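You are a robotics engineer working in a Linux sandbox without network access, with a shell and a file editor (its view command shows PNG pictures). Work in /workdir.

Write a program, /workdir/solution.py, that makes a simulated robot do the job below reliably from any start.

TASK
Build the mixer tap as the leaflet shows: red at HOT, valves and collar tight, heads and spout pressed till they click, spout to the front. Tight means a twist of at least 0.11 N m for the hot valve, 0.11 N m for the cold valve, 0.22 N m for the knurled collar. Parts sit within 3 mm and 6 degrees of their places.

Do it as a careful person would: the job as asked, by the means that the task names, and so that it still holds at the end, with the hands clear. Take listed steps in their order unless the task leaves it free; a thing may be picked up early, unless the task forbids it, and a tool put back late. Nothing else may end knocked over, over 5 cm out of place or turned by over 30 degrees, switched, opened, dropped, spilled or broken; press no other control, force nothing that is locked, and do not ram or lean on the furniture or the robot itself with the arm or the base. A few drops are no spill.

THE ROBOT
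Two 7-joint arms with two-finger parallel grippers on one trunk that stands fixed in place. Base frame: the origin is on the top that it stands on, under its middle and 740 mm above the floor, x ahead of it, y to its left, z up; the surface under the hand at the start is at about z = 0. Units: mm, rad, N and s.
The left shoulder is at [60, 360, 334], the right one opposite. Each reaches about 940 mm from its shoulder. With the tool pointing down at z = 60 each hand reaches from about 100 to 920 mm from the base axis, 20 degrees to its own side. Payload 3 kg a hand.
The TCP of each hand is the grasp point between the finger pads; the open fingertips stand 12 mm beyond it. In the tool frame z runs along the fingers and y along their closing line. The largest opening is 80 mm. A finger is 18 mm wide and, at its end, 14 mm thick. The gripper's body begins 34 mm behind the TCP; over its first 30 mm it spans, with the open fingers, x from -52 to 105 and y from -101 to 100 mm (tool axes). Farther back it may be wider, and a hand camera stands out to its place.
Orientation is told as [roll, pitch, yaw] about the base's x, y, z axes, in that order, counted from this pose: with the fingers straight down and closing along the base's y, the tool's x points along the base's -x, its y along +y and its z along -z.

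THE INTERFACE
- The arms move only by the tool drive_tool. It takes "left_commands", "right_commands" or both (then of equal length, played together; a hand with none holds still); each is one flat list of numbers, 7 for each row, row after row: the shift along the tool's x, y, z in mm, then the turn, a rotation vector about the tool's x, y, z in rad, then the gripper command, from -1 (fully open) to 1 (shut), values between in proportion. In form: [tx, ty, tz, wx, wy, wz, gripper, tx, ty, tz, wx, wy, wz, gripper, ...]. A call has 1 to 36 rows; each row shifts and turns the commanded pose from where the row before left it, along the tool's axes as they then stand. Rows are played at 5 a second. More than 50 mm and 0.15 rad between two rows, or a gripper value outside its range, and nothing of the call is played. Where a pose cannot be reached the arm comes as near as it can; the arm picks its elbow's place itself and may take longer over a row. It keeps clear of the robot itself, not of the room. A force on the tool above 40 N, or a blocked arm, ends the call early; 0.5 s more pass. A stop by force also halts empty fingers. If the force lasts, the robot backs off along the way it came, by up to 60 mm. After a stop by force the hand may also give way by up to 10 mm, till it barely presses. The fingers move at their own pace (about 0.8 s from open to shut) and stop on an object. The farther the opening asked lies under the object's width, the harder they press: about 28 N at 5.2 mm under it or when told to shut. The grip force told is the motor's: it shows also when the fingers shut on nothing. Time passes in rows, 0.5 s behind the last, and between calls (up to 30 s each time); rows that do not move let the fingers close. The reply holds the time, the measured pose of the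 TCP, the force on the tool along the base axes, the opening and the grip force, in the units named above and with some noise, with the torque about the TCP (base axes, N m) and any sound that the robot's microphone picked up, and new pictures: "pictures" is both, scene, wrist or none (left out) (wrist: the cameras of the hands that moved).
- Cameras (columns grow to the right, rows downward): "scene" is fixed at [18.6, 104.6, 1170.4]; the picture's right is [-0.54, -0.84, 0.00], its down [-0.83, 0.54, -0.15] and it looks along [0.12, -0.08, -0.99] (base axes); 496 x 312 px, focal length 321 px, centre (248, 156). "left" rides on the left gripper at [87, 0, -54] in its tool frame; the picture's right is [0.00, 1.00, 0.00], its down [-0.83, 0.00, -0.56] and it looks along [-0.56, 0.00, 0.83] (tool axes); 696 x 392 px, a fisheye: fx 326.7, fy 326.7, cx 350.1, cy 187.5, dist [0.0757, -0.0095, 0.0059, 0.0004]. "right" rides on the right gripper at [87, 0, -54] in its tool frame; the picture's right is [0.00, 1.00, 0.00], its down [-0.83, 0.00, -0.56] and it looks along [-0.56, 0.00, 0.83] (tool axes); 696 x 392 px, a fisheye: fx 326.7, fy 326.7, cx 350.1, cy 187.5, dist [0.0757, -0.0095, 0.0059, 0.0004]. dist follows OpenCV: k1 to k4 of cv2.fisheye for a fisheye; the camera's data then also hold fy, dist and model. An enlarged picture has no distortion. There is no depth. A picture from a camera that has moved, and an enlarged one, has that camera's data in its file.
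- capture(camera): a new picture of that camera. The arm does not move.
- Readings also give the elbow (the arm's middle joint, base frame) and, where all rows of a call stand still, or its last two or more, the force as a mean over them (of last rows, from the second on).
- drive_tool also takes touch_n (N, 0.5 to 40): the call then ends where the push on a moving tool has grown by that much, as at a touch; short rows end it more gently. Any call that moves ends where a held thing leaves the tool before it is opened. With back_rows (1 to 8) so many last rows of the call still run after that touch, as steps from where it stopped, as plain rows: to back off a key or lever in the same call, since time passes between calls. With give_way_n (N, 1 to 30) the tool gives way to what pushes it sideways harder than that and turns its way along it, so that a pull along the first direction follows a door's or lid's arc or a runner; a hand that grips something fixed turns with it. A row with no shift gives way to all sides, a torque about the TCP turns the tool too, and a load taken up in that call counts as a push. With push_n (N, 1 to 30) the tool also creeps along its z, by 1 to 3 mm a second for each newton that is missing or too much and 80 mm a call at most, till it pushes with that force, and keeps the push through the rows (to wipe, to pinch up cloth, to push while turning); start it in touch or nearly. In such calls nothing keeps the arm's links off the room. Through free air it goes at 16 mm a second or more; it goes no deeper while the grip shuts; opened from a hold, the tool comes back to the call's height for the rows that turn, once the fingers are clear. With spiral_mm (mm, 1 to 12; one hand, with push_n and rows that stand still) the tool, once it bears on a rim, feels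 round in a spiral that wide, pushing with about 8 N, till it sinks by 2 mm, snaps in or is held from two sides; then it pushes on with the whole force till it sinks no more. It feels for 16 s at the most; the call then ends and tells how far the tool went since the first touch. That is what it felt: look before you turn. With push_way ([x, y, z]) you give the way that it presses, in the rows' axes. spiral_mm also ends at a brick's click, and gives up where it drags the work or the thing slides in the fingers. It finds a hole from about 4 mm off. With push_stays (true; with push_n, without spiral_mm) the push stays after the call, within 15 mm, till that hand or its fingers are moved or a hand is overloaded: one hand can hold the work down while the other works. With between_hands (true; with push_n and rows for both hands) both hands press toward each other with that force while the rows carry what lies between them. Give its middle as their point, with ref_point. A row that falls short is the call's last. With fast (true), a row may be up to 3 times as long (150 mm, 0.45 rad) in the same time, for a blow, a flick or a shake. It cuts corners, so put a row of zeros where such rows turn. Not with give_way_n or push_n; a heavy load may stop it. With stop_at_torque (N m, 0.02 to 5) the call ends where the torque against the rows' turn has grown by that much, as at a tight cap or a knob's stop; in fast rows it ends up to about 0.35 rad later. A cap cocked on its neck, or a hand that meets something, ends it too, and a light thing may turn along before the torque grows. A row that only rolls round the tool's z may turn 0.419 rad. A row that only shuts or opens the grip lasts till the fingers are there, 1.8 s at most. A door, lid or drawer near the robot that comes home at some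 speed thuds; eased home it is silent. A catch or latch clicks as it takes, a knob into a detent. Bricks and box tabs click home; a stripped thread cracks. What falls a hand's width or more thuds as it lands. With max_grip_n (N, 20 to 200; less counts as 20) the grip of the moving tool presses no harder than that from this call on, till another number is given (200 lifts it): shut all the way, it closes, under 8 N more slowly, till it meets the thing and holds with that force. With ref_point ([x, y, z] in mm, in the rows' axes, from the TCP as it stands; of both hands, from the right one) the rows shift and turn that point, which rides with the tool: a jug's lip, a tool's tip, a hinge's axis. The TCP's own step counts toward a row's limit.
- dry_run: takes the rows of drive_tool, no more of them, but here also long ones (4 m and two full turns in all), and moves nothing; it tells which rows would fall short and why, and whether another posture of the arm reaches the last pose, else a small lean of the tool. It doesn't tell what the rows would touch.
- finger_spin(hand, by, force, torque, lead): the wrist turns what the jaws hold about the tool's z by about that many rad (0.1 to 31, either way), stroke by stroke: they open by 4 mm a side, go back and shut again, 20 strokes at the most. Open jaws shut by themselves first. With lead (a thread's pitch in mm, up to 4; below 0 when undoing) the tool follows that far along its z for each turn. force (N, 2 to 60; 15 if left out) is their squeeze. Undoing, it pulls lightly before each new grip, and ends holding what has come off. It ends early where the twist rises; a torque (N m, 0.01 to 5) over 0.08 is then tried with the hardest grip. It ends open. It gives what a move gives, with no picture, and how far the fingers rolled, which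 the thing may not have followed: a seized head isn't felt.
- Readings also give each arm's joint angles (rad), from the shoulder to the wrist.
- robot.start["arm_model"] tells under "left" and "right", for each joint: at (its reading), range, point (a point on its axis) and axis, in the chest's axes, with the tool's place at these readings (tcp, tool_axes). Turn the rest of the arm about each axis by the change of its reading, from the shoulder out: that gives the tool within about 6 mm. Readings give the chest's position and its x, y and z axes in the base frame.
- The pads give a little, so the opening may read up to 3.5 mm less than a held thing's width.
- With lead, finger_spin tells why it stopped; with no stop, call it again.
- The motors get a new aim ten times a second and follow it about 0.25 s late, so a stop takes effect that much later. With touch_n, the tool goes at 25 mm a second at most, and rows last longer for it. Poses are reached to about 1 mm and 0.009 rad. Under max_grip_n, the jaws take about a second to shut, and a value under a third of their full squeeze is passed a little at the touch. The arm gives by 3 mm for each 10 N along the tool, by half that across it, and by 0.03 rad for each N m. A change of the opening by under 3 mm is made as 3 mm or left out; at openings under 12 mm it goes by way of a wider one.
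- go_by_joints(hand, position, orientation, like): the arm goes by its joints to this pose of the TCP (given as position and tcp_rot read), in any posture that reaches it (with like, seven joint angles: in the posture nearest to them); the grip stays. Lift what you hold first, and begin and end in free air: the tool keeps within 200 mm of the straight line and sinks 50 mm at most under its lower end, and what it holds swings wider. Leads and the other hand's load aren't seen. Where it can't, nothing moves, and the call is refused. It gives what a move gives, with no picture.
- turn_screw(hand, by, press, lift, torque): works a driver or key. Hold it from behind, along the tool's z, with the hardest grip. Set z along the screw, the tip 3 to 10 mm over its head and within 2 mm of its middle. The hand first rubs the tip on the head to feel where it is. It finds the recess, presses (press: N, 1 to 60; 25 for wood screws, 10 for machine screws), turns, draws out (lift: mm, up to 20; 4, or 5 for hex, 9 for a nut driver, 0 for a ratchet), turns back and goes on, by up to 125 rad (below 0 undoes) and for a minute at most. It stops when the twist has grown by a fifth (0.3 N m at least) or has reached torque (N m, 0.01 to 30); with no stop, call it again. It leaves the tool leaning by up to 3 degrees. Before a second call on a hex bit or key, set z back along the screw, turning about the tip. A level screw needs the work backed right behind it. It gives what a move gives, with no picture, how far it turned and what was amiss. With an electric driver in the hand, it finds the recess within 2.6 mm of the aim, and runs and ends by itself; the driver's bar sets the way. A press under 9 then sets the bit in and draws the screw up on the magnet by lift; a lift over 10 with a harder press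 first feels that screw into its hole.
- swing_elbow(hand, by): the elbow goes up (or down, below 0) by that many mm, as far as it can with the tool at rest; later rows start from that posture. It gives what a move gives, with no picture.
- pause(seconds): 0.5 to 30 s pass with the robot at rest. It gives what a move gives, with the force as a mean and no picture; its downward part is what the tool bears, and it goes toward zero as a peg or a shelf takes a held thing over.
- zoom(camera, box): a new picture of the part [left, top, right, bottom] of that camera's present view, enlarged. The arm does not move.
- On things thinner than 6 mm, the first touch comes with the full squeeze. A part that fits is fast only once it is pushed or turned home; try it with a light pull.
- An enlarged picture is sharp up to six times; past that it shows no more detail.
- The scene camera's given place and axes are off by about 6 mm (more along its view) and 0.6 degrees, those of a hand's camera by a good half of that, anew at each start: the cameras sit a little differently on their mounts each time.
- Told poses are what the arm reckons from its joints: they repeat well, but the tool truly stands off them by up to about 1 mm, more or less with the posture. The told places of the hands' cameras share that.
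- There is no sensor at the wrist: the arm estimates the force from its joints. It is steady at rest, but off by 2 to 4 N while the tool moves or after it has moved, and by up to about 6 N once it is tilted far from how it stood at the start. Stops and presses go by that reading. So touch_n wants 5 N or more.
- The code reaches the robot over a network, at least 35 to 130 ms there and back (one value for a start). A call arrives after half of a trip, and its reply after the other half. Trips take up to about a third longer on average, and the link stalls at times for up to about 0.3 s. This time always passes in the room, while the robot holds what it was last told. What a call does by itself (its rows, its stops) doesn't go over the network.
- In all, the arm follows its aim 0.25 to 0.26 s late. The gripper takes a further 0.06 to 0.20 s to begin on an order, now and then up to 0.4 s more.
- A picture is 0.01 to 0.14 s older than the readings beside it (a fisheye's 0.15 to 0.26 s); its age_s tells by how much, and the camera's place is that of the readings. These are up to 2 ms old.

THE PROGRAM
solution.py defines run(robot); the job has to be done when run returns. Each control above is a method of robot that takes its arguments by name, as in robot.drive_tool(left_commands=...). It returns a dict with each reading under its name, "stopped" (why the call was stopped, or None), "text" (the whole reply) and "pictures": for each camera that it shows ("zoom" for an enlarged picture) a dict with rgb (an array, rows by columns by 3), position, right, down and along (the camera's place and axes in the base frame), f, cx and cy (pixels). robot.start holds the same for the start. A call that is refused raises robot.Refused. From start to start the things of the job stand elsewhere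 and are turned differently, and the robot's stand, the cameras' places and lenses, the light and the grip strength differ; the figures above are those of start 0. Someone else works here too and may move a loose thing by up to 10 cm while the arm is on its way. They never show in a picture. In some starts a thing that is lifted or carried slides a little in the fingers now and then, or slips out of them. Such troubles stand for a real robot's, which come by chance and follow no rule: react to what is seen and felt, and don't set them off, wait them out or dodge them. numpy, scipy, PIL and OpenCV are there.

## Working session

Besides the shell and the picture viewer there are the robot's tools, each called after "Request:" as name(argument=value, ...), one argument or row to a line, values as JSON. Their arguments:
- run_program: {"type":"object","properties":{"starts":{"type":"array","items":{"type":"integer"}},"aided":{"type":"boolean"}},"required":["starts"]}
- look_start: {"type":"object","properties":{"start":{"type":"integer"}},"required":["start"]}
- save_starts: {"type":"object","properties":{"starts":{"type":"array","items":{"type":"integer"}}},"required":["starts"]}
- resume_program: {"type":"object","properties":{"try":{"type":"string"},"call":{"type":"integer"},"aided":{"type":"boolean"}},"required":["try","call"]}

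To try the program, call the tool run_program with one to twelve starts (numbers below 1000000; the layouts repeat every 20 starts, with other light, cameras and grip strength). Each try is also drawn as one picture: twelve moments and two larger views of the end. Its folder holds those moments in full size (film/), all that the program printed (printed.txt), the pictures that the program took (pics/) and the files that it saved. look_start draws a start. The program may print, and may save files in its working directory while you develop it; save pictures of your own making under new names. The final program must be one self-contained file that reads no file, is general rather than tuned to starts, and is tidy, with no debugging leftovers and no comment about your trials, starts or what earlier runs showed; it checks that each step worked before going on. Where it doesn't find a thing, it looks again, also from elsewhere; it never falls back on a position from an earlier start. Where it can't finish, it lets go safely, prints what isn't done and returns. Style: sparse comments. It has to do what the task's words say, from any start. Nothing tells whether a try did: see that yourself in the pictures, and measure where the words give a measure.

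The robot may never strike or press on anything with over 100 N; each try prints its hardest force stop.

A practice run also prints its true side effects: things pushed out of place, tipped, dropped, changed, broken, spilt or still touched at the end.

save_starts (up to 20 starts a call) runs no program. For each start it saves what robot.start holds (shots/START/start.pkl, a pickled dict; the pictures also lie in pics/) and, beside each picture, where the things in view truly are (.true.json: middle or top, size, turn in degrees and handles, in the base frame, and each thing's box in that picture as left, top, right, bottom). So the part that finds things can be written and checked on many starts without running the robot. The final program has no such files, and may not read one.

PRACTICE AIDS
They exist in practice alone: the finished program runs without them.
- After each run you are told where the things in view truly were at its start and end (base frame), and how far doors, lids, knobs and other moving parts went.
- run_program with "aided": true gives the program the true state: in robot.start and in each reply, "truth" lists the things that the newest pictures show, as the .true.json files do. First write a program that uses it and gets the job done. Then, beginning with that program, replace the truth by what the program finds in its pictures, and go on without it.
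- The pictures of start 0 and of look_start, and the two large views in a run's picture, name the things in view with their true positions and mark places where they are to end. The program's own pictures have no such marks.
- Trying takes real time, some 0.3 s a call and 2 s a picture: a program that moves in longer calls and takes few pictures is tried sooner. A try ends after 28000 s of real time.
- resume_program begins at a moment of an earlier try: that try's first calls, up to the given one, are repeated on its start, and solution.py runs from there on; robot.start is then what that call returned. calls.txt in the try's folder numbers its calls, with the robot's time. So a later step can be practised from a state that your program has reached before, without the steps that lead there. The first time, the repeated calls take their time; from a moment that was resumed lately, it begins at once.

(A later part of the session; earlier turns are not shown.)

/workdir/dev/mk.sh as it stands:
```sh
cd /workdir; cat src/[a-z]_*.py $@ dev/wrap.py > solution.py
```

```bash
cd /workdir && ls src dev && wc -l src/*.py && sh dev/mk.sh && cat src/a_head.py src/b_kin.py src/c_view.py src/d_arm.py
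```

```text
dev:
ba.pkl
ba.py
base.py
e1.py
e2.py
e3.py
e4.py
e5.py
ed.py
exp_lib.py
fake.py
fing.py
guard.py
holds.py
kin.py
lg.py
lg.sh
lib.py
meas.py
mk.sh
mkres.sh
mont.py
res.py
s1.py
segs.npy
show.py
sm.py
t_drag.py
t_hold.py
t_ident.py
t_look.py
t_mount.py
t_plan.py
t_prof.py
t_seat.py
t_shape.py
t_shape2.py
t_surv.py
t_way.py
t_ways.py
t_why.py
wrap.py
x1.py
x2.py
x3.py
x4.py
x5.py
x6.py
x7.py
x8.py

src:
a_head.py
b_kin.py
c_view.py
d_arm.py
e_plan.py
f_parts.py
g_survey.py
h_bench.py
i_handling.py
j_job.py
   48 src/a_head.py
  121 src/b_kin.py
  153 src/c_view.py
  150 src/d_arm.py
  183 src/e_plan.py
  357 src/f_parts.py
  111 src/g_survey.py
  143 src/h_bench.py
  187 src/i_handling.py
  187 src/j_job.py
 1640 total
"""Builds the mixer tap: valves, shrouds, heads, bush, collar, spout."""
from collections import namedtuple
from copy import copy

import cv2
import numpy as np
from scipy.ndimage import map_coordinates
from scipy.optimize import least_squares
from scipy.spatial.transform import Rotation

UP = np.array([0., 0., 1.])
TOOL_DOWN = np.diag([-1., 1., -1.])


def unit(v):
    return v / (np.linalg.norm(v, axis=-1, keepdims=True) + 1e-12)


def wrap(angle, middle=0., period=2 * np.pi):
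    return (angle - middle + period / 2) % period - period / 2 + middle


def heading(angle):
    angle = np.asarray(angle, float)
    return np.stack([np.cos(angle), np.sin(angle), 0 * angle], -1)


def turn(axis, angle):
    angle = np.asarray(angle, float)
    i, j = (axis + 1) % 3, (axis + 2) % 3
    R = np.zeros(angle.shape + (3, 3))
    R[..., axis, axis] = 1
    R[..., i, i] = R[..., j, j] = np.cos(angle)
    R[..., j, i] = np.sin(angle)
    R[..., i, j] = -np.sin(angle)
    return R


def rotation(vector):
    return Rotation.from_rotvec(vector).as_matrix()


def at_height(p, z):
    return np.array([p[0], p[1], z], float)


def flat_distance(a, b):
    return float(np.hypot(a[0] - b[0], a[1] - b[1]))


# ---------------------------------------------------------------- the arms' geometry

SHOULDER = {'left': np.array([60., 360., 334.]), 'right': np.array([60., -360., 334.])}
JOINT_SIGN = {'left': np.array([-1., 1, -1, 1, -1, 1, -1]), 'right': np.ones(7)}
JOINT_RANGE = np.array([[-2.862, 2.862], [-1.728, 1.728], [-2.862, 2.862], [0.6, 3.037],
                        [-2.862, 2.862], [-0.576, 3.124], [-3.648, 2.077]])
UPPER_ARM, FOREARM, WRIST_TO_TCP = np.array([82.5, 0, 316]), np.array([-82.5, 0, 384]), np.array([-88., 0, 207])
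# Balls (x, y, z, radius) that cover each link, in its own axes.
FOOT_BALLS = np.array([[0, 0, -290, 75], [-80, 0, -290, 85], [0, 0, -220, 62], [0, 0, -165, 58]], float)
LINK_BALLS = [np.array(balls, float) for balls in (
    [[0, -78, 0, 57], [0, -30, 0, 60], [0, -40, -60, 58], [0, 0, -115, 60]],
    [[0, 78, 0, 57], [0, 30, 0, 60], [0, 40, 60, 58], [0, 0, 115, 60], [0, 0, 170, 58]],
    [[0, 0, 220, 58], [35, 20, 270, 58], [82, 60, 316, 54], [82, 20, 316, 56]],
    [[0, -20, 0, 56], [0, -60, 0, 54], [-45, -20, 45, 58], [-82, 0, 95, 58]],
    [[0, 0, -225, 57], [0, 35, -175, 48], [0, 70, -125, 36], [0, 85, -70, 38], [0, 82, 0, 52], [0, 35, 0, 50]],
    [[0, -5, 0, 52], [-88, 0, -38, 48], [-88, 0, 15, 47]])]
HAND_BALLS = np.array(
    [[0, y, -54, 21] for y in range(-82, 83, 20)] + [[0, y, -86, 26] for y in (-78, -52, 52, 78)]
    + [[0, y, -86, 33] for y in (-20, 20)] + [[x, y, -42, 9] for x in (-11, 11) for y in (-93, 93)]
    + [[0, 0, -137, 47], [0, 68, -125, 27], [0, -68, -125, 27], [0, 92, -112, 16], [0, -92, -112, 16],
       [-36, 0, -68, 22], [-43, -8, -51, 13], [-43, 8, -51, 13], [58, 0, -82, 14], [93, 0, -64, 21]], float)
FINGER_BALLS = np.array([[x, 7, z, 7] for x in (-3.5, 3.5) for z in (5.5, -2)] + [[0, 15, -13, 11], [0, 20, -27, 12]])


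def forward(side, q):
    """Origins and axes of the links, the TCP and the tool's axes, for any stack of postures."""
    q = np.asarray(q, float) * JOINT_SIGN[side]
    axes = [turn(2, q[..., 0])]
    for joint in range(1, 7):
        axes.append(axes[-1] @ turn(2 - joint % 2, q[..., joint]))
    elbow = SHOULDER[side] + axes[2] @ UPPER_ARM
    wrist = elbow + axes[3] @ FOREARM
    origins = [SHOULDER[side] + 0 * elbow] * 3 + [elbow, wrist, wrist]
    return origins, axes[:6], wrist + axes[5] @ WRIST_TO_TCP, axes[6]


def postures(side, p, R):
    """The postures within the joints' ranges that reach a pose, up to four for each angle of the last joint."""
    q7 = np.linspace(*JOINT_RANGE[6], 80) * JOINT_SIGN[side][6]
    R6 = R @ turn(2, -q7)
    back = SHOULDER[side] - (p - R6 @ WRIST_TO_TCP)
    a, b = np.linalg.norm(UPPER_ARM), np.linalg.norm(FOREARM)
    found = []
    with np.errstate(invalid='ignore'):
        q4 = np.arccos(UPPER_ARM @ FOREARM / (a * b)) + np.arccos(((back ** 2).sum(1) - a * a - b * b) / (2 * a * b))
        u = -(turn(1, -q4) @ UPPER_ARM + FOREARM)
        v = np.einsum('nji,nj->ni', R6, back)
        lean = np.arcsin(-v[:, 1] / u[:, 0])
        for q5 in (lean, wrap(np.pi - lean)):
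            q6 = wrap(np.arctan2(u[:, 0] * np.cos(q5), u[:, 2]) - np.arctan2(v[:, 0], v[:, 2]), 1.3)
            R3 = R6 @ turn(1, -q6) @ turn(2, -q5) @ turn(1, -q4)
            for s in (1, -1):
                found.append(np.stack([np.arctan2(s * R3[:, 1, 2], s * R3[:, 0, 2]), s * np.arccos(R3[:, 2, 2]),
                                       np.arctan2(s * R3[:, 2, 1], -s * R3[:, 2, 0]), q4, q5, q6, q7], 1))
        q = np.vstack(found) * JOINT_SIGN[side]
        return q[joint_margin(q) > 0]


def joint_margin(q):
    return np.minimum(q - JOINT_RANGE[:, 0], JOINT_RANGE[:, 1] - q).min(-1)


def placed(balls, origin, axes):
    centres = origin[..., None, :] + balls[..., :3] @ np.swapaxes(axes, -1, -2)
    return np.concatenate([centres, np.broadcast_to(balls[..., 3:], centres.shape[:-1] + (1,))], -1)


def hand_balls(opening):
    finger = FINGER_BALLS + np.multiply.outer(opening, [[0, 0.5, 0, 0]])
    return np.concatenate([np.broadcast_to(HAND_BALLS, finger.shape[:-2] + HAND_BALLS.shape), finger, finger * [1, -1, 1, 1]], -2)


def arm_balls(side, q, tool):
    """Balls of the foot, of each link and of the tool."""
    origins, axes, p, R = forward(side, q)
    mirror = [1, JOINT_SIGN[side][0], 1, 1]
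    links = [placed(balls * mirror, *frame) for balls, *frame in zip(LINK_BALLS, origins, axes)]
    return [placed(FOOT_BALLS, origins[0], np.eye(3)), *links, placed(tool, p, R)]


def ball_gap(a, b):
    square = ((a[..., :3] ** 2).sum(-1)[..., :, None] + (b[..., :3] ** 2).sum(-1)[..., None, :]
              - 2 * a[..., :3] @ np.swapaxes(b[..., :3], -1, -2))
    return (np.sqrt(abs(square)) - a[..., :, None, 3] - b[..., None, :, 3]).min((-1, -2))


class Solid:
    """A box with rounded edges, or with barrel=True an upright cylinder."""

    def __init__(self, centre, half, axes=np.eye(3), radius=0., barrel=False):
        self.centre, self.half = np.asarray(centre, float), np.asarray(half, float)
        self.axes, self.radius, self.barrel = axes, radius, barrel
        self.extent = abs(axes) @ (self.half[[0, 0, 1]] if barrel else self.half) + radius

    def distance(self, points):
        p = abs((points - self.centre) @ self.axes)
        if self.barrel:
            p = np.stack([np.hypot(p[..., 0], p[..., 1]), p[..., 2]], -1)
        d = p - self.half
        return np.sqrt((np.maximum(d, 0) ** 2).sum(-1)) + np.minimum(d.max(-1), 0) - self.radius


def rod(a, b, radius):
    z = unit(np.subtract(b, a))
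    x = unit(np.cross(z, [0.3, 0.5, 0.1]))
    return Solid(np.add(a, b) / 2, [0, 0, np.linalg.norm(np.subtract(b, a)) / 2], np.stack([x, np.cross(z, x), z], 1), radius)


def solid_gap(balls, solids):
    gap = np.full(balls.shape[:-2], 1e3)
    for solid in solids:
        gap = np.minimum(gap, (solid.distance(balls[..., :3]) - balls[..., 3]).min(-1))
    return gap


MAST = [rod([-4, 0, 108], [-175, 0, 840], 22), Solid([-20, 0, 101], [92, 24, 11]),
        Solid([0, 0, 0], [42, 90], barrel=True), Solid([0, 0, 0], [56, 25], barrel=True)]
PLINTHS = [Solid(at_height(shoulder, 0), [101, 150], barrel=True) for shoulder in SHOULDER.values()]
COLUMNS = [rod(at_height(shoulder, 0), shoulder, 68) for shoulder in SHOULDER.values()]


# ---------------------------------------------------------------- pictures

MOUNT = np.array([86.6, 0., -53.4])
MOUNT_AXES = turn(1, -0.5972) @ turn(2, np.pi / 2)
# Edges of the finger on the tool's +y side, y counted from its pad; the first six outline the dark pad.
FINGER_EDGES = np.array([
    [8.86, 9.45, 7.50, 9.04, 9.40, -5.60], [8.67, 8.00, -6.06, -8.69, 7.98, -6.07],
    [-8.23, 7.97, -5.93, -8.09, 0.09, -5.79], [-8.63, 0.01, -5.80, -8.52, -0.10, 0.64],
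    [-9.09, -0.10, 5.49, -7.39, 0.01, 11.01], [7.76, -0.43, 10.35, 8.50, 9.00, 9.96],
    [9.17, 15.63, -6.27, 10.55, 25.21, -22.74], [-9.82, 15.13, -18.56, -8.78, 8.06, -6.28],
    [8.79, 12.27, -23.22, 0.77, 12.08, -23.34], [9.09, 14.13, 8.97, 9.01, 14.29, -5.95]]).reshape(-1, 2, 3)


class View:
    """A picture and the camera that took it."""

    def __init__(self, picture, position, axes):
        self.rgb = np.asarray(picture['rgb'], np.float32)
        self.position, self.axes = position, axes
        self.f, self.dist = picture['f'], picture.get('dist')
        self.centre = np.array([picture['cx'], picture['cy']]) - 0.5
        self.size = np.array(self.rgb.shape[1::-1])

    def bend(self, angle):
        return 1 + sum(k * angle ** (2 * i + 2) for i, k in enumerate(self.dist))

    def project(self, points):
        p = (np.asarray(points, float) - self.position) @ self.axes
        if self.dist is None:
            return self.centre + self.f * p[..., :2] / np.maximum(p[..., 2:], 1e-3)
        r = np.linalg.norm(p[..., :2], axis=-1, keepdims=True) + 1e-9
        angle = np.arctan2(r, p[..., 2:])
        return self.centre + self.f * angle * self.bend(angle) * p[..., :2] / r

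    def ray(self, pixels):
        xy = (np.asarray(pixels, float) - self.centre) / self.f
        r = np.linalg.norm(xy, axis=-1, keepdims=True) + 1e-9
        angle = np.arctan(r)
        if self.dist is not None:
            for _ in range(12):
                angle = r / self.bend(angle)
        return np.concatenate([np.sin(angle) * xy / r, np.cos(angle)], -1) @ self.axes.T

    def on_level(self, pixels, z):
        d = self.ray(pixels)
        return self.position + d * (z - self.position[2]) / np.minimum(d[..., 2:], -1e-3)

    def shows(self, pixels, border=2):
        return ((pixels >= border) & (pixels <= self.size - 1 - border)).all(-1)

    def scale(self, point):
        d = point - self.position
        return self.f / (np.linalg.norm(d) if self.dist is not None else max(d @ self.axes[:, 2], 1.))

    def edge(self, points, tangents):
        """Pixels of edge points, and unit normals toward the right of the tangents."""
        uv = self.project(points)
        d = unit(self.project(points + 0.01 * tangents) - uv)
        return uv, np.stack([-d[:, 1], d[:, 0]], 1)

    def brightness(self):
        return np.log(self.rgb.mean(2) + 12)

    def shades(self):
        """Whiteness, and the two hues that tell the parts from wood and from each other."""
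        return np.dstack([self.tint('white'), 1.5 * self.tint('blue'), self.tint('red')])

    def tint(self, colour):
        weights = {'red': [1, -2, 1], 'blue': [-1, 0, 1], 'brass': [0, 1, -1], 'white': [0, 0, 1]}[colour]
        return np.log(self.rgb + 12) @ np.float32(weights)


def sample(image, uv):
    rows = np.float32(uv).reshape(-1, uv.shape[-2], 2)
    return cv2.remap(image, rows, None, cv2.INTER_LINEAR, borderMode=cv2.BORDER_REPLICATE).reshape(uv.shape[:-1] + (-1,))


def blur(image, sigma):
    return cv2.GaussianBlur(image, (0, 0), sigma)


def rise(image, uv, step, either_way):
    """How much an image brightens across points or, where either way counts, how much it changes."""
    change = sample(image, uv + step) - sample(image, uv - step)
    return np.where(either_way, np.linalg.norm(change, axis=-1), change[..., 0])


def best_shift(image, uv, normals, reach, step, cap, either_way=False):
    """The shift in the picture at which an outline lies on the strongest edges."""
    k = np.arange(-reach, reach + step, step)
    shifts = np.stack(np.meshgrid(k, k), -1).reshape(-1, 1, 2)
    strength = rise(blur(image, step), uv + shifts, 1.8 * step * normals, either_way)
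    return shifts[np.clip(strength, -cap, cap).sum(1).argmax(), 0]


def snap(image, uv, normals, reach, either_way=False, least=0.012):
    """For each point, the strongest edge along its normal."""
    k = np.arange(-reach - 1, reach + 1.1, 0.5)
    slope = rise(image, uv + normals * k[:, None, None], normals / 2, either_way)
    i = slope.argmax(0)
    found = uv + normals * k[i, None]
    inside = ((found > 2) & (found < np.array(image.shape[1::-1]) - 3)).all(1)
    return found, inside & (slope.max(0) > least) & (i > 1) & (i < len(k) - 2)


def fit_outline(images, outline, guess, spread, reaches, either_way=False, tolerance=2.):
    """Fits outline(x) -> [(pixels, normals) per image] to the images' edges; gives x and the share that fits."""
    images = [blur(image, 1.3) for image in images]
    x = guess = np.array(guess, float)
    for reach in reaches:
        marks = [(n, *snap(image, uv, n, reach, either_way)) for image, (uv, n) in zip(images, outline(x))]
        seen = np.concatenate([m[2] for m in marks])

        def misses(x):
            return np.concatenate([((uv - m[1]) * m[0]).sum(1) for (uv, _), m in zip(outline(x), marks)])[seen]

        x = least_squares(lambda x: np.r_[misses(x), (x - guess) / spread], x, x_scale=spread,
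                          loss='cauchy', f_scale=max(1.2, reach / 4), max_nfev=20).x
    return x, float((abs(misses(x)) < tolerance).sum() / len(seen))


def find_outline(image, outline, guess, spread, px, search, either_way=False):
    """Like fit_outline for one image with px pixels to the mm, from up to `search` mm off."""
    uv, normals = outline(np.array(guess, float))
    uv = uv + best_shift(image, uv, normals, search * px, max(1., 0.45 * px), 0.5, either_way)
    rough = least_squares(lambda x: np.r_[(outline(x)[0] - uv).ravel() / px, (x - guess) / spread], guess, x_scale=spread).x
    return fit_outline([image], lambda x: [outline(x)], rough, spread,
                       (max(4., 1.1 * px), max(3., 0.6 * px), max(2.5, 0.35 * px)), either_way, max(1.2, 0.2 * px))


def fit_mount(pictures, opening):
    """The hand camera's true place and axes in the tool frame, from enlarged pictures of both fingers."""
    along = FINGER_EDGES[:, 1] - FINGER_EDGES[:, 0]
    points = (FINGER_EDGES[:, :1] + along[:, None] * np.linspace(0.1, 0.9, 10)[:, None]).reshape(-1, 3)
    points[:, 1] += opening / 2
    tangents = np.repeat(along, 10, 0)
    pad = np.arange(len(points)) < 60
    views = [View(picture, MOUNT, MOUNT_AXES) for picture in pictures]
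    images = [view.brightness() for view in views]

    def outline(x):
        for view in views:
            view.position, view.axes = MOUNT + x[:3], rotation(x[3:]) @ MOUNT_AXES
        return [view.edge(points * [1, s, 1], -s * tangents * [1, s, 1]) for view, s in zip(views, (-1, 1))]

    rough = np.vstack([uv[pad] + best_shift(image, uv[pad], n[pad], 160, 4., 0.7)
                       for image, (uv, n) in zip(images, outline(np.zeros(6)))])
    shift = least_squares(lambda x: (np.vstack([uv[pad] for uv, _ in outline(np.r_[x, 0, 0, 0])]) - rough).ravel(),
                          np.zeros(3)).x
    x, share = fit_outline(images, outline, np.r_[shift, 0, 0, 0], [2, 2, 2, .005, .005, .005], (16, 10, 6, 4), ~pad)
    return MOUNT + x[:3], rotation(x[3:]) @ MOUNT_AXES, share


# ---------------------------------------------------------------- moving

class Setback(Exception):
    """A step did not work; it may be tried again."""


class Missing(Setback):
    """A part has to be looked for again."""


def required(result, complaint):
    if result is None:
        raise Setback(complaint)
    return result


class Arm:
    """One arm with its gripper and camera. Both arms share the newest readings."""

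    def __init__(self, robot, side, readings):
        self.robot, self.side, self.readings = robot, side, readings
        self.lens = robot.start['pictures'][side]
        self.mount, self.mount_axes = MOUNT, MOUNT_AXES
        self.asked_opening = self.opening
        self.load, self.way_out, self.clicked = None, None, False

    def read(self, name):
        return np.array(self.readings[f'{self.side}_{name}'], float)

    p = property(lambda self: self.read('position'))
    R = property(lambda self: Rotation.from_euler('xyz', self.read('tcp_rot')).as_matrix() @ TOOL_DOWN)
    q = property(lambda self: self.read('joint angles'))
    opening = property(lambda self: float(self.read('grip_width')))

    def tool(self):
        balls = hand_balls(max(self.opening, self.asked_opening))
        return balls if self.load is None else np.vstack([balls, self.load.balls()])

    def call(self, control, **arguments):
        reply = getattr(self.robot, control)(**arguments)
        self.readings.update(reply)
        self.clicked |= any(line.startswith('heard') and ('snap' in line or 'click' in line) for line in reply['text'].split('\n'))
        if self.load is not None and self.opening < self.load.width - 5:
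            load, self.load = self.load, None
            load.part.foot = self.p + self.R @ load.foot
            raise Missing(f'the {load.part.name} slipped out of the fingers')
        return reply

    def drive(self, rows, **options):
        grip = float(np.clip(1 - self.asked_opening / 40, -1, 1))
        commands = [float(v) for row in rows for v in (*row, grip)]
        return self.call('drive_tool', **{self.side + '_commands': commands}, **options)

    def rows_to(self, p, R, step):
        twist = Rotation.from_matrix(self.R.T @ R).as_rotvec()
        shift = p - self.p
        n = int(np.clip(np.ceil(max(np.linalg.norm(shift) / step, np.linalg.norm(twist) / 0.12)), 1, 34))
        return [[*(shift / n @ self.R @ rotation(twist * i / n)), *(twist / n)] for i in range(n)]

    def line(self, p, R, step=20., rest=0, **options):
        return self.drive(self.rows_to(p, R, step) + [[0] * 6] * rest, **options)

    def reach(self, p, R, step=20., **options):
        """A straight move that has to arrive."""
        reply = self.line(p, R, step, **options)
        if reply['stopped']:
            self.rest(1.)
        if reply['stopped'] or np.linalg.norm(self.p - p) > 5:
            raise Setback(f'the {self.side} hand was held up')

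    def withdraw(self):
        if self.way_out is not None:
            self.line(self.way_out, self.R, step=8)
            self.way_out = None

    def settle(self, p, R):
        for _ in range(4):
            if np.linalg.norm((self.p - p) * [1, 1, 0.3]) < 0.5 and Rotation.from_matrix(self.R.T @ R).magnitude() < 0.01:
                break
            self.drive(0.55 * np.array(self.rows_to(p, R, 20.)))

    def in_reach(self, points, R):
        steps = np.diff([self.p, *points], axis=0) @ R
        commands = [float(v) for step in steps for v in (*step, 0, 0, 0, np.clip(1 - self.asked_opening / 40, -1, 1))]
        return 'fall short' not in self.robot.dry_run(**{self.side + '_commands': commands})['text']

    def jump(self, q):
        _, _, p, R = forward(self.side, q)
        try:
            reply = self.call('go_by_joints', hand=self.side, position=p.tolist(), like=q.tolist(),
                              orientation=Rotation.from_matrix(R @ TOOL_DOWN).as_euler('xyz').tolist())
        except self.robot.Refused:
            if abs(q - self.q).max() > 0.45:
                raise
            reply = self.line(p, R, step=10, touch_n=15)
        if reply['stopped']:
            self.rest(1.)
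            raise Setback(f'the {self.side} arm was stopped on its way')

    def roll(self, angle, sink=0., **options):
        n = int(abs(angle) / 0.11) + 1
        return self.drive([[0, 0, sink / n, 0, 0, angle / n]] * n, **options)

    def roll_to(self, R):
        self.roll(Rotation.from_matrix(self.R.T @ R).as_rotvec()[2])

    def rest(self, seconds=0.5):
        return self.call('pause', seconds=seconds)

    def set_opening(self, width):
        self.asked_opening = width
        return self.drive([[0] * 6] * 2)

    def camera(self, picture):
        return View(picture, self.p + self.R @ self.mount, self.R @ self.mount_axes)

    def picture(self):
        self.rest()
        return self.camera(self.robot.capture(camera=self.side)['pictures'][self.side])

    def enlarged(self, box):
        return self.robot.zoom(camera=self.side, box=[int(v) for v in box])['pictures']['zoom']

    def close_up(self, point, half):
        """An enlarged picture of at least `half` mm around a point."""
        self.rest()
        whole = self.camera(self.lens)
        px = int(np.clip(half * whole.scale(point), 58, whole.size[1] // 2))
        middle = np.clip(whole.project(point), px, whole.size - px).astype(int)
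        return self.camera(self.enlarged([*(middle - px), *(middle + px)]))

    def view_of(self, part, foot, axes):
        if part.height > 100:
            return self.picture()
        return self.close_up(foot + axes[:, 2] * part.height / 2, 40)

    def push_down(self, force, **options):
        return self.drive([[0] * 6] * 10, push_n=force, push_way=(-UP @ self.R).tolist(), **options)

    def calibrate(self):
        self.set_opening(80)
        lens = View(self.lens, MOUNT, MOUNT_AXES)
        columns = lens.project([[5, -50, -4], [5, 50, -4]])[:, 0].astype(int)
        pictures = [self.enlarged([u - 66, lens.size[1] - 132, u + 66, lens.size[1]]) for u in columns]
        mount, axes, share = fit_mount(pictures, self.opening)
        if share > 0.7:
            self.mount, self.mount_axes = mount, axes
        return share > 0.7
```

```bash
cd /workdir && cat src/e_plan.py
```

```text
# ---------------------------------------------------------------- planning

OTHER = {'left': 'right', 'right': 'left'}
PARKED = [np.array([swing, -0.45, 0, 1.45, 0, 2.0, -0.8]) for swing in (0., -0.8, -1.55)]
SWING = np.array([1, 1, 1, 1, 0.7, 0.7, 0.4])
Grips = namedtuple('Grips', 'p R opening penalty')
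Stance = namedtuple('Stance', 'merit arm p R opening hover posture parking')


def alike(q, other):
    return abs(q - other).max() < 0.25


class Room:
    """What stands on the bench, and collision-free ways around it."""

    def __init__(self, arms):
        self.arms = arms
        self.solids = {'unseen': [Solid([600, 0, 0], [450, 1000, 280])]}
        self.set_walls(np.array([225., 200., 0.]))
        self.random = np.random.default_rng(0)
        self.failed = []

    def set_walls(self, tap):
        """The back wall, its shelf and the side wall, which stand fixed around the tap."""
        self.solids['walls'] = [Solid(at_height(tap, 0) + centre, half) for centre, half in (
            ([745, 0, 500], [200, 2000, 1500]), ([520, 0, 1240], [200, 2000, 500]), ([0, -1090, 500], [2000, 200, 1500]))]

    def thing_gap(self, balls, skip=()):
        flat = balls.reshape(-1, 4)
        low, high = (flat[:, :3] - flat[:, 3:]).min(0) - 60, (flat[:, :3] + flat[:, 3:]).max(0) + 60
        near = [s for name, solids in self.solids.items() if name not in skip for s in solids
                if (s.centre + s.extent > low).all() and (s.centre - s.extent < high).all()]
        return solid_gap(balls, near)

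    def link_gap(self, arm):
        return self.thing_gap(np.vstack(arm_balls(arm.side, arm.q, arm.tool())[3:7]))

    def gaps(self, side, q, tool, skip=(), others=None):
        """Free room of postures: toward the things, and toward the robot for each posture of the other arm."""
        balls = arm_balls(side, q, tool)
        outer, moving = np.concatenate(balls[3:7], -2), np.concatenate(balls[1:], -2)
        things = np.minimum(self.thing_gap(balls[7], skip), self.thing_gap(outer) - 15)
        things = np.minimum(things, (outer[..., 2] - outer[..., 3]).min(-1) - 15)
        own = np.minimum.reduce([solid_gap(moving, MAST), solid_gap(np.concatenate(balls[5:], -2), PLINTHS),
                                 ball_gap(np.concatenate(balls[5:], -2), np.concatenate(balls[:2], -2)),
                                 ball_gap(np.concatenate(balls[6:], -2), balls[2]),
                                 ball_gap(balls[7], balls[5][..., :5, :]) + 8]) - 2
        other = self.arms[OTHER[side]]
        between = [0.7 * (ball_gap(moving, np.vstack(arm_balls(other.side, o, other.tool()))) - 26)
                   for o in ([other.q] if others is None else others)]
        return things, np.minimum(own, between)

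    def chain(self, side, points, R, tool, skip=(), roll_room=0.):
        """The best run of neighbouring postures through points: (merit, postures, parking of the other arm)."""
        sets = [postures(side, p, R) for p in points]
        if not all(len(s) for s in sets):
            return None
        run = [sets[0]]
        for s in sets[1:]:
            run.append(s[((run[-1][:, None] - s) ** 2).sum(-1).argmin(1)])
        run = np.stack(run, 1)
        lengths = np.linalg.norm(np.diff(points, axis=0), axis=1)
        swerve = (abs(np.diff(run, axis=1)).max(-1) / (0.15 + lengths / 110)).max(-1, initial=0)
        margin = joint_margin(run).min(1)
        roll = np.minimum(run[..., 6] - JOINT_RANGE[6, 0], JOINT_RANGE[6, 1] - run[..., 6]).min(1)
        elbow = forward(side, run[:, 0])[0][3][:, 2]
        merit = (1.5 * np.sqrt(np.minimum(margin / 0.3, 1)) - 1.5 - np.maximum(swerve - 0.4, 0)
                 - np.maximum(480 - elbow, 0) / 400 - 0.12 * abs(run[:, 0, [2, 4]]).sum(1) - 0.05 * abs(run[:, 0, 6] + 0.8))
        order = [i for i in np.argsort(-merit) if swerve[i] < 1 and margin[i] > 0.03 and roll[i] > roll_room][:24]
        if not order:
            return None
        other = self.arms[OTHER[side]]
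        parkings = [other.q] if self.arms[side].load else [
            q for q in PARKED if self.thing_gap(np.vstack(arm_balls(other.side, q, other.tool())[3:])) > 20]
        things, robot = self.gaps(side, run[order], tool, skip, parkings)
        robot = np.minimum(robot.min(-1), 25)
        things, free = things.min(-1), robot.max(0)
        merit = np.where((things > 1) & (free > 0.5), merit[order] + 0.6 * np.log(np.maximum(free, 0.5) / 25), -np.inf)
        i = merit.argmax()
        if merit[i] == -np.inf:
            return None
        return merit[i], run[order[i]], parkings[np.argmax(robot[:, i] * [1 if alike(q, other.q) else 0.7 for q in parkings])]

    def stance(self, arms, grips, rise, skip=(), sweep=0., watched=None):
        """The best of the arms and grips to work in, coming straight from `rise` away; or None."""
        tools, hovers = hand_balls(grips.opening), grips.p + rise
        hands = np.concatenate([placed(tools, grips.p + share * rise, grips.R) for share in (0, 0.15, 0.4, 0.7, 1)]
                               + [placed(tools, grips.p, grips.R @ turn(2, sweep * k / 4)) for k in range(-4, 5) if sweep], -2)
        things, robot = self.thing_gap(hands, skip), solid_gap(hands, MAST + PLINTHS + COLUMNS) - 2
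        order = np.flatnonzero((things > 1.5) & (robot > 0.5) & ((hands[..., 2] - hands[..., 3]).min(-1) > 0.5))
        merits = 0.5 * np.log(np.minimum(things[order] / 12, 1)) - grips.penalty[order]
        if watched is not None and len(order):
            merits -= 2 * self.hidden_share((hovers + grips.R @ MOUNT)[order], watched, skip)
        hopes = merits + 0.6 * np.log(np.minimum(robot[order] / 25, 1))
        best = None
        for hope, merit, i in sorted(zip(hopes, merits, order), reverse=True)[:150]:
            for arm in arms:
                doubt = sum(failed.arm is arm and np.linalg.norm(failed.p - grips.p[i]) < 15
                            and np.linalg.norm(failed.R - grips.R[i]) < 0.3 for failed in self.failed)
                found = (best is None or hope - doubt > best.merit + 0.1) and self.chain(
                    arm.side, [hovers[i], grips.p[i]], grips.R[i], tools[i], skip, sweep)
                if found and (best is None or merit - doubt + found[0] > best.merit):
                    best = Stance(merit - doubt + found[0], arm, *(v[i] for v in grips[:3]), hovers[i], found[1][0], found[2])
        return best

    def hidden_share(self, eyes, points, skip):
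        lines = np.linspace(points, eyes[:, None], 25, axis=2)[:, :, 1:]
        return (self.thing_gap(np.concatenate([lines, 0 * lines[..., :1]], -1), skip) < 0).mean(1)

    def take_up(self, stance):
        other = self.arms[OTHER[stance.arm.side]]
        self.failed.append(stance)
        if not alike(other.q, stance.parking):
            if not any(alike(stance.arm.q, q) for q in PARKED) and any(alike(other.q, q) for q in PARKED):
                self.travel(stance.arm, PARKED[0])
            self.travel(other, stance.parking)
        self.travel(stance.arm, stance.posture)
        self.failed.pop()

    def way(self, arm, goal, margin):
        """Postures that lead to the goal by straight joint moves: the direct way, bent until it keeps clear."""
        tool, ends = arm.tool(), np.array([arm.q, goal])

        def free(q):
            things, robot = self.gaps(arm.side, q, tool)
            hand = placed(tool, *forward(arm.side, q)[2:])
            return np.stack([things, (hand[..., 2] - hand[..., 3]).min(-1), 2 * robot[0], 200 * joint_margin(q)], -1)

        def lack(q, share=1.):
            away = abs(q[..., None, :] - ends).max(-1)[..., None]
            wanted = np.minimum(margin, (at_ends + 60 * away).min(-2))
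            return np.maximum(np.minimum(wanted, share * wanted) - free(q), 0)

        def clear(a, b, share):
            return not lack(np.linspace(a, b, int(np.linalg.norm((b - a) * SWING) / 0.03) + 2), share).any()

        def corners(x):
            return np.vstack([ends[0], x.reshape(-1, 7), ends[1]])

        def cost(x):
            return np.r_[lack(blend @ corners(x)).ravel(), strides @ corners(x).ravel()]

        def slopes(x):
            nudged = lack((blend @ corners(x))[:, None] + 1e-3 * np.eye(8, 7, -1))
            rise = np.einsum('njk,nc->nkcj', (nudged[:, 1:] - nudged[:, :1]) / 1e-3, blend)
            return np.vstack([rise.reshape(-1, 42), strides])[:, 7:-7]

        at_ends = free(ends) - 2
        if clear(*ends, 0.8):
            return [goal]
        blend = np.maximum(1 - abs(np.linspace(0, 5, 41)[1:-1, None] - np.arange(6)), 0)
        strides = 12 * np.kron(np.diff(np.eye(6), axis=0), np.diag(SWING))
        direct, arch = np.linspace(*ends, 6)[1:-1], np.array([[0.7], [1], [1], [0.7]])
        for attempt in range(12):
            guess = direct + arch * (attempt % 3 + 1) / 3 * (PARKED[0] - direct) * [attempt % 2, 1, 1, 1, 1, 1, 0]
            guess += arch * self.random.normal(0, 0.05 * attempt, 7)
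            path = list(corners(least_squares(cost, guess.ravel(), slopes, ftol=0.01, max_nfev=40).x))
            if all(clear(a, b, 0.5) for a, b in zip(path, path[1:])):
                for i in range(4, 0, -1):
                    if clear(path[i - 1], path[i + 1], 0.8):
                        del path[i]
                return path[1:]
        return None

    def travel(self, arm, goal):
        for margin, hop in ((40, 1.1), (25, 0.6), (55, 0.4), (14, 0.3)):
            try:
                for q in self.way(arm, goal, margin) or []:
                    for step in np.linspace(arm.q, q, int((abs(q - arm.q) * SWING).max() / hop) + 2)[1:]:
                        arm.jump(step)
            except arm.robot.Refused:
                continue
            _, _, p, R = forward(arm.side, goal)
            if np.linalg.norm(arm.p - p) < 8 and np.linalg.norm(arm.R - R) < 0.1:
                return
        raise Setback(f'no free way for the {arm.side} arm')

    def park(self, arm):
        if not any(alike(arm.q, q) for q in PARKED):
            self.travel(arm, PARKED[0])
```

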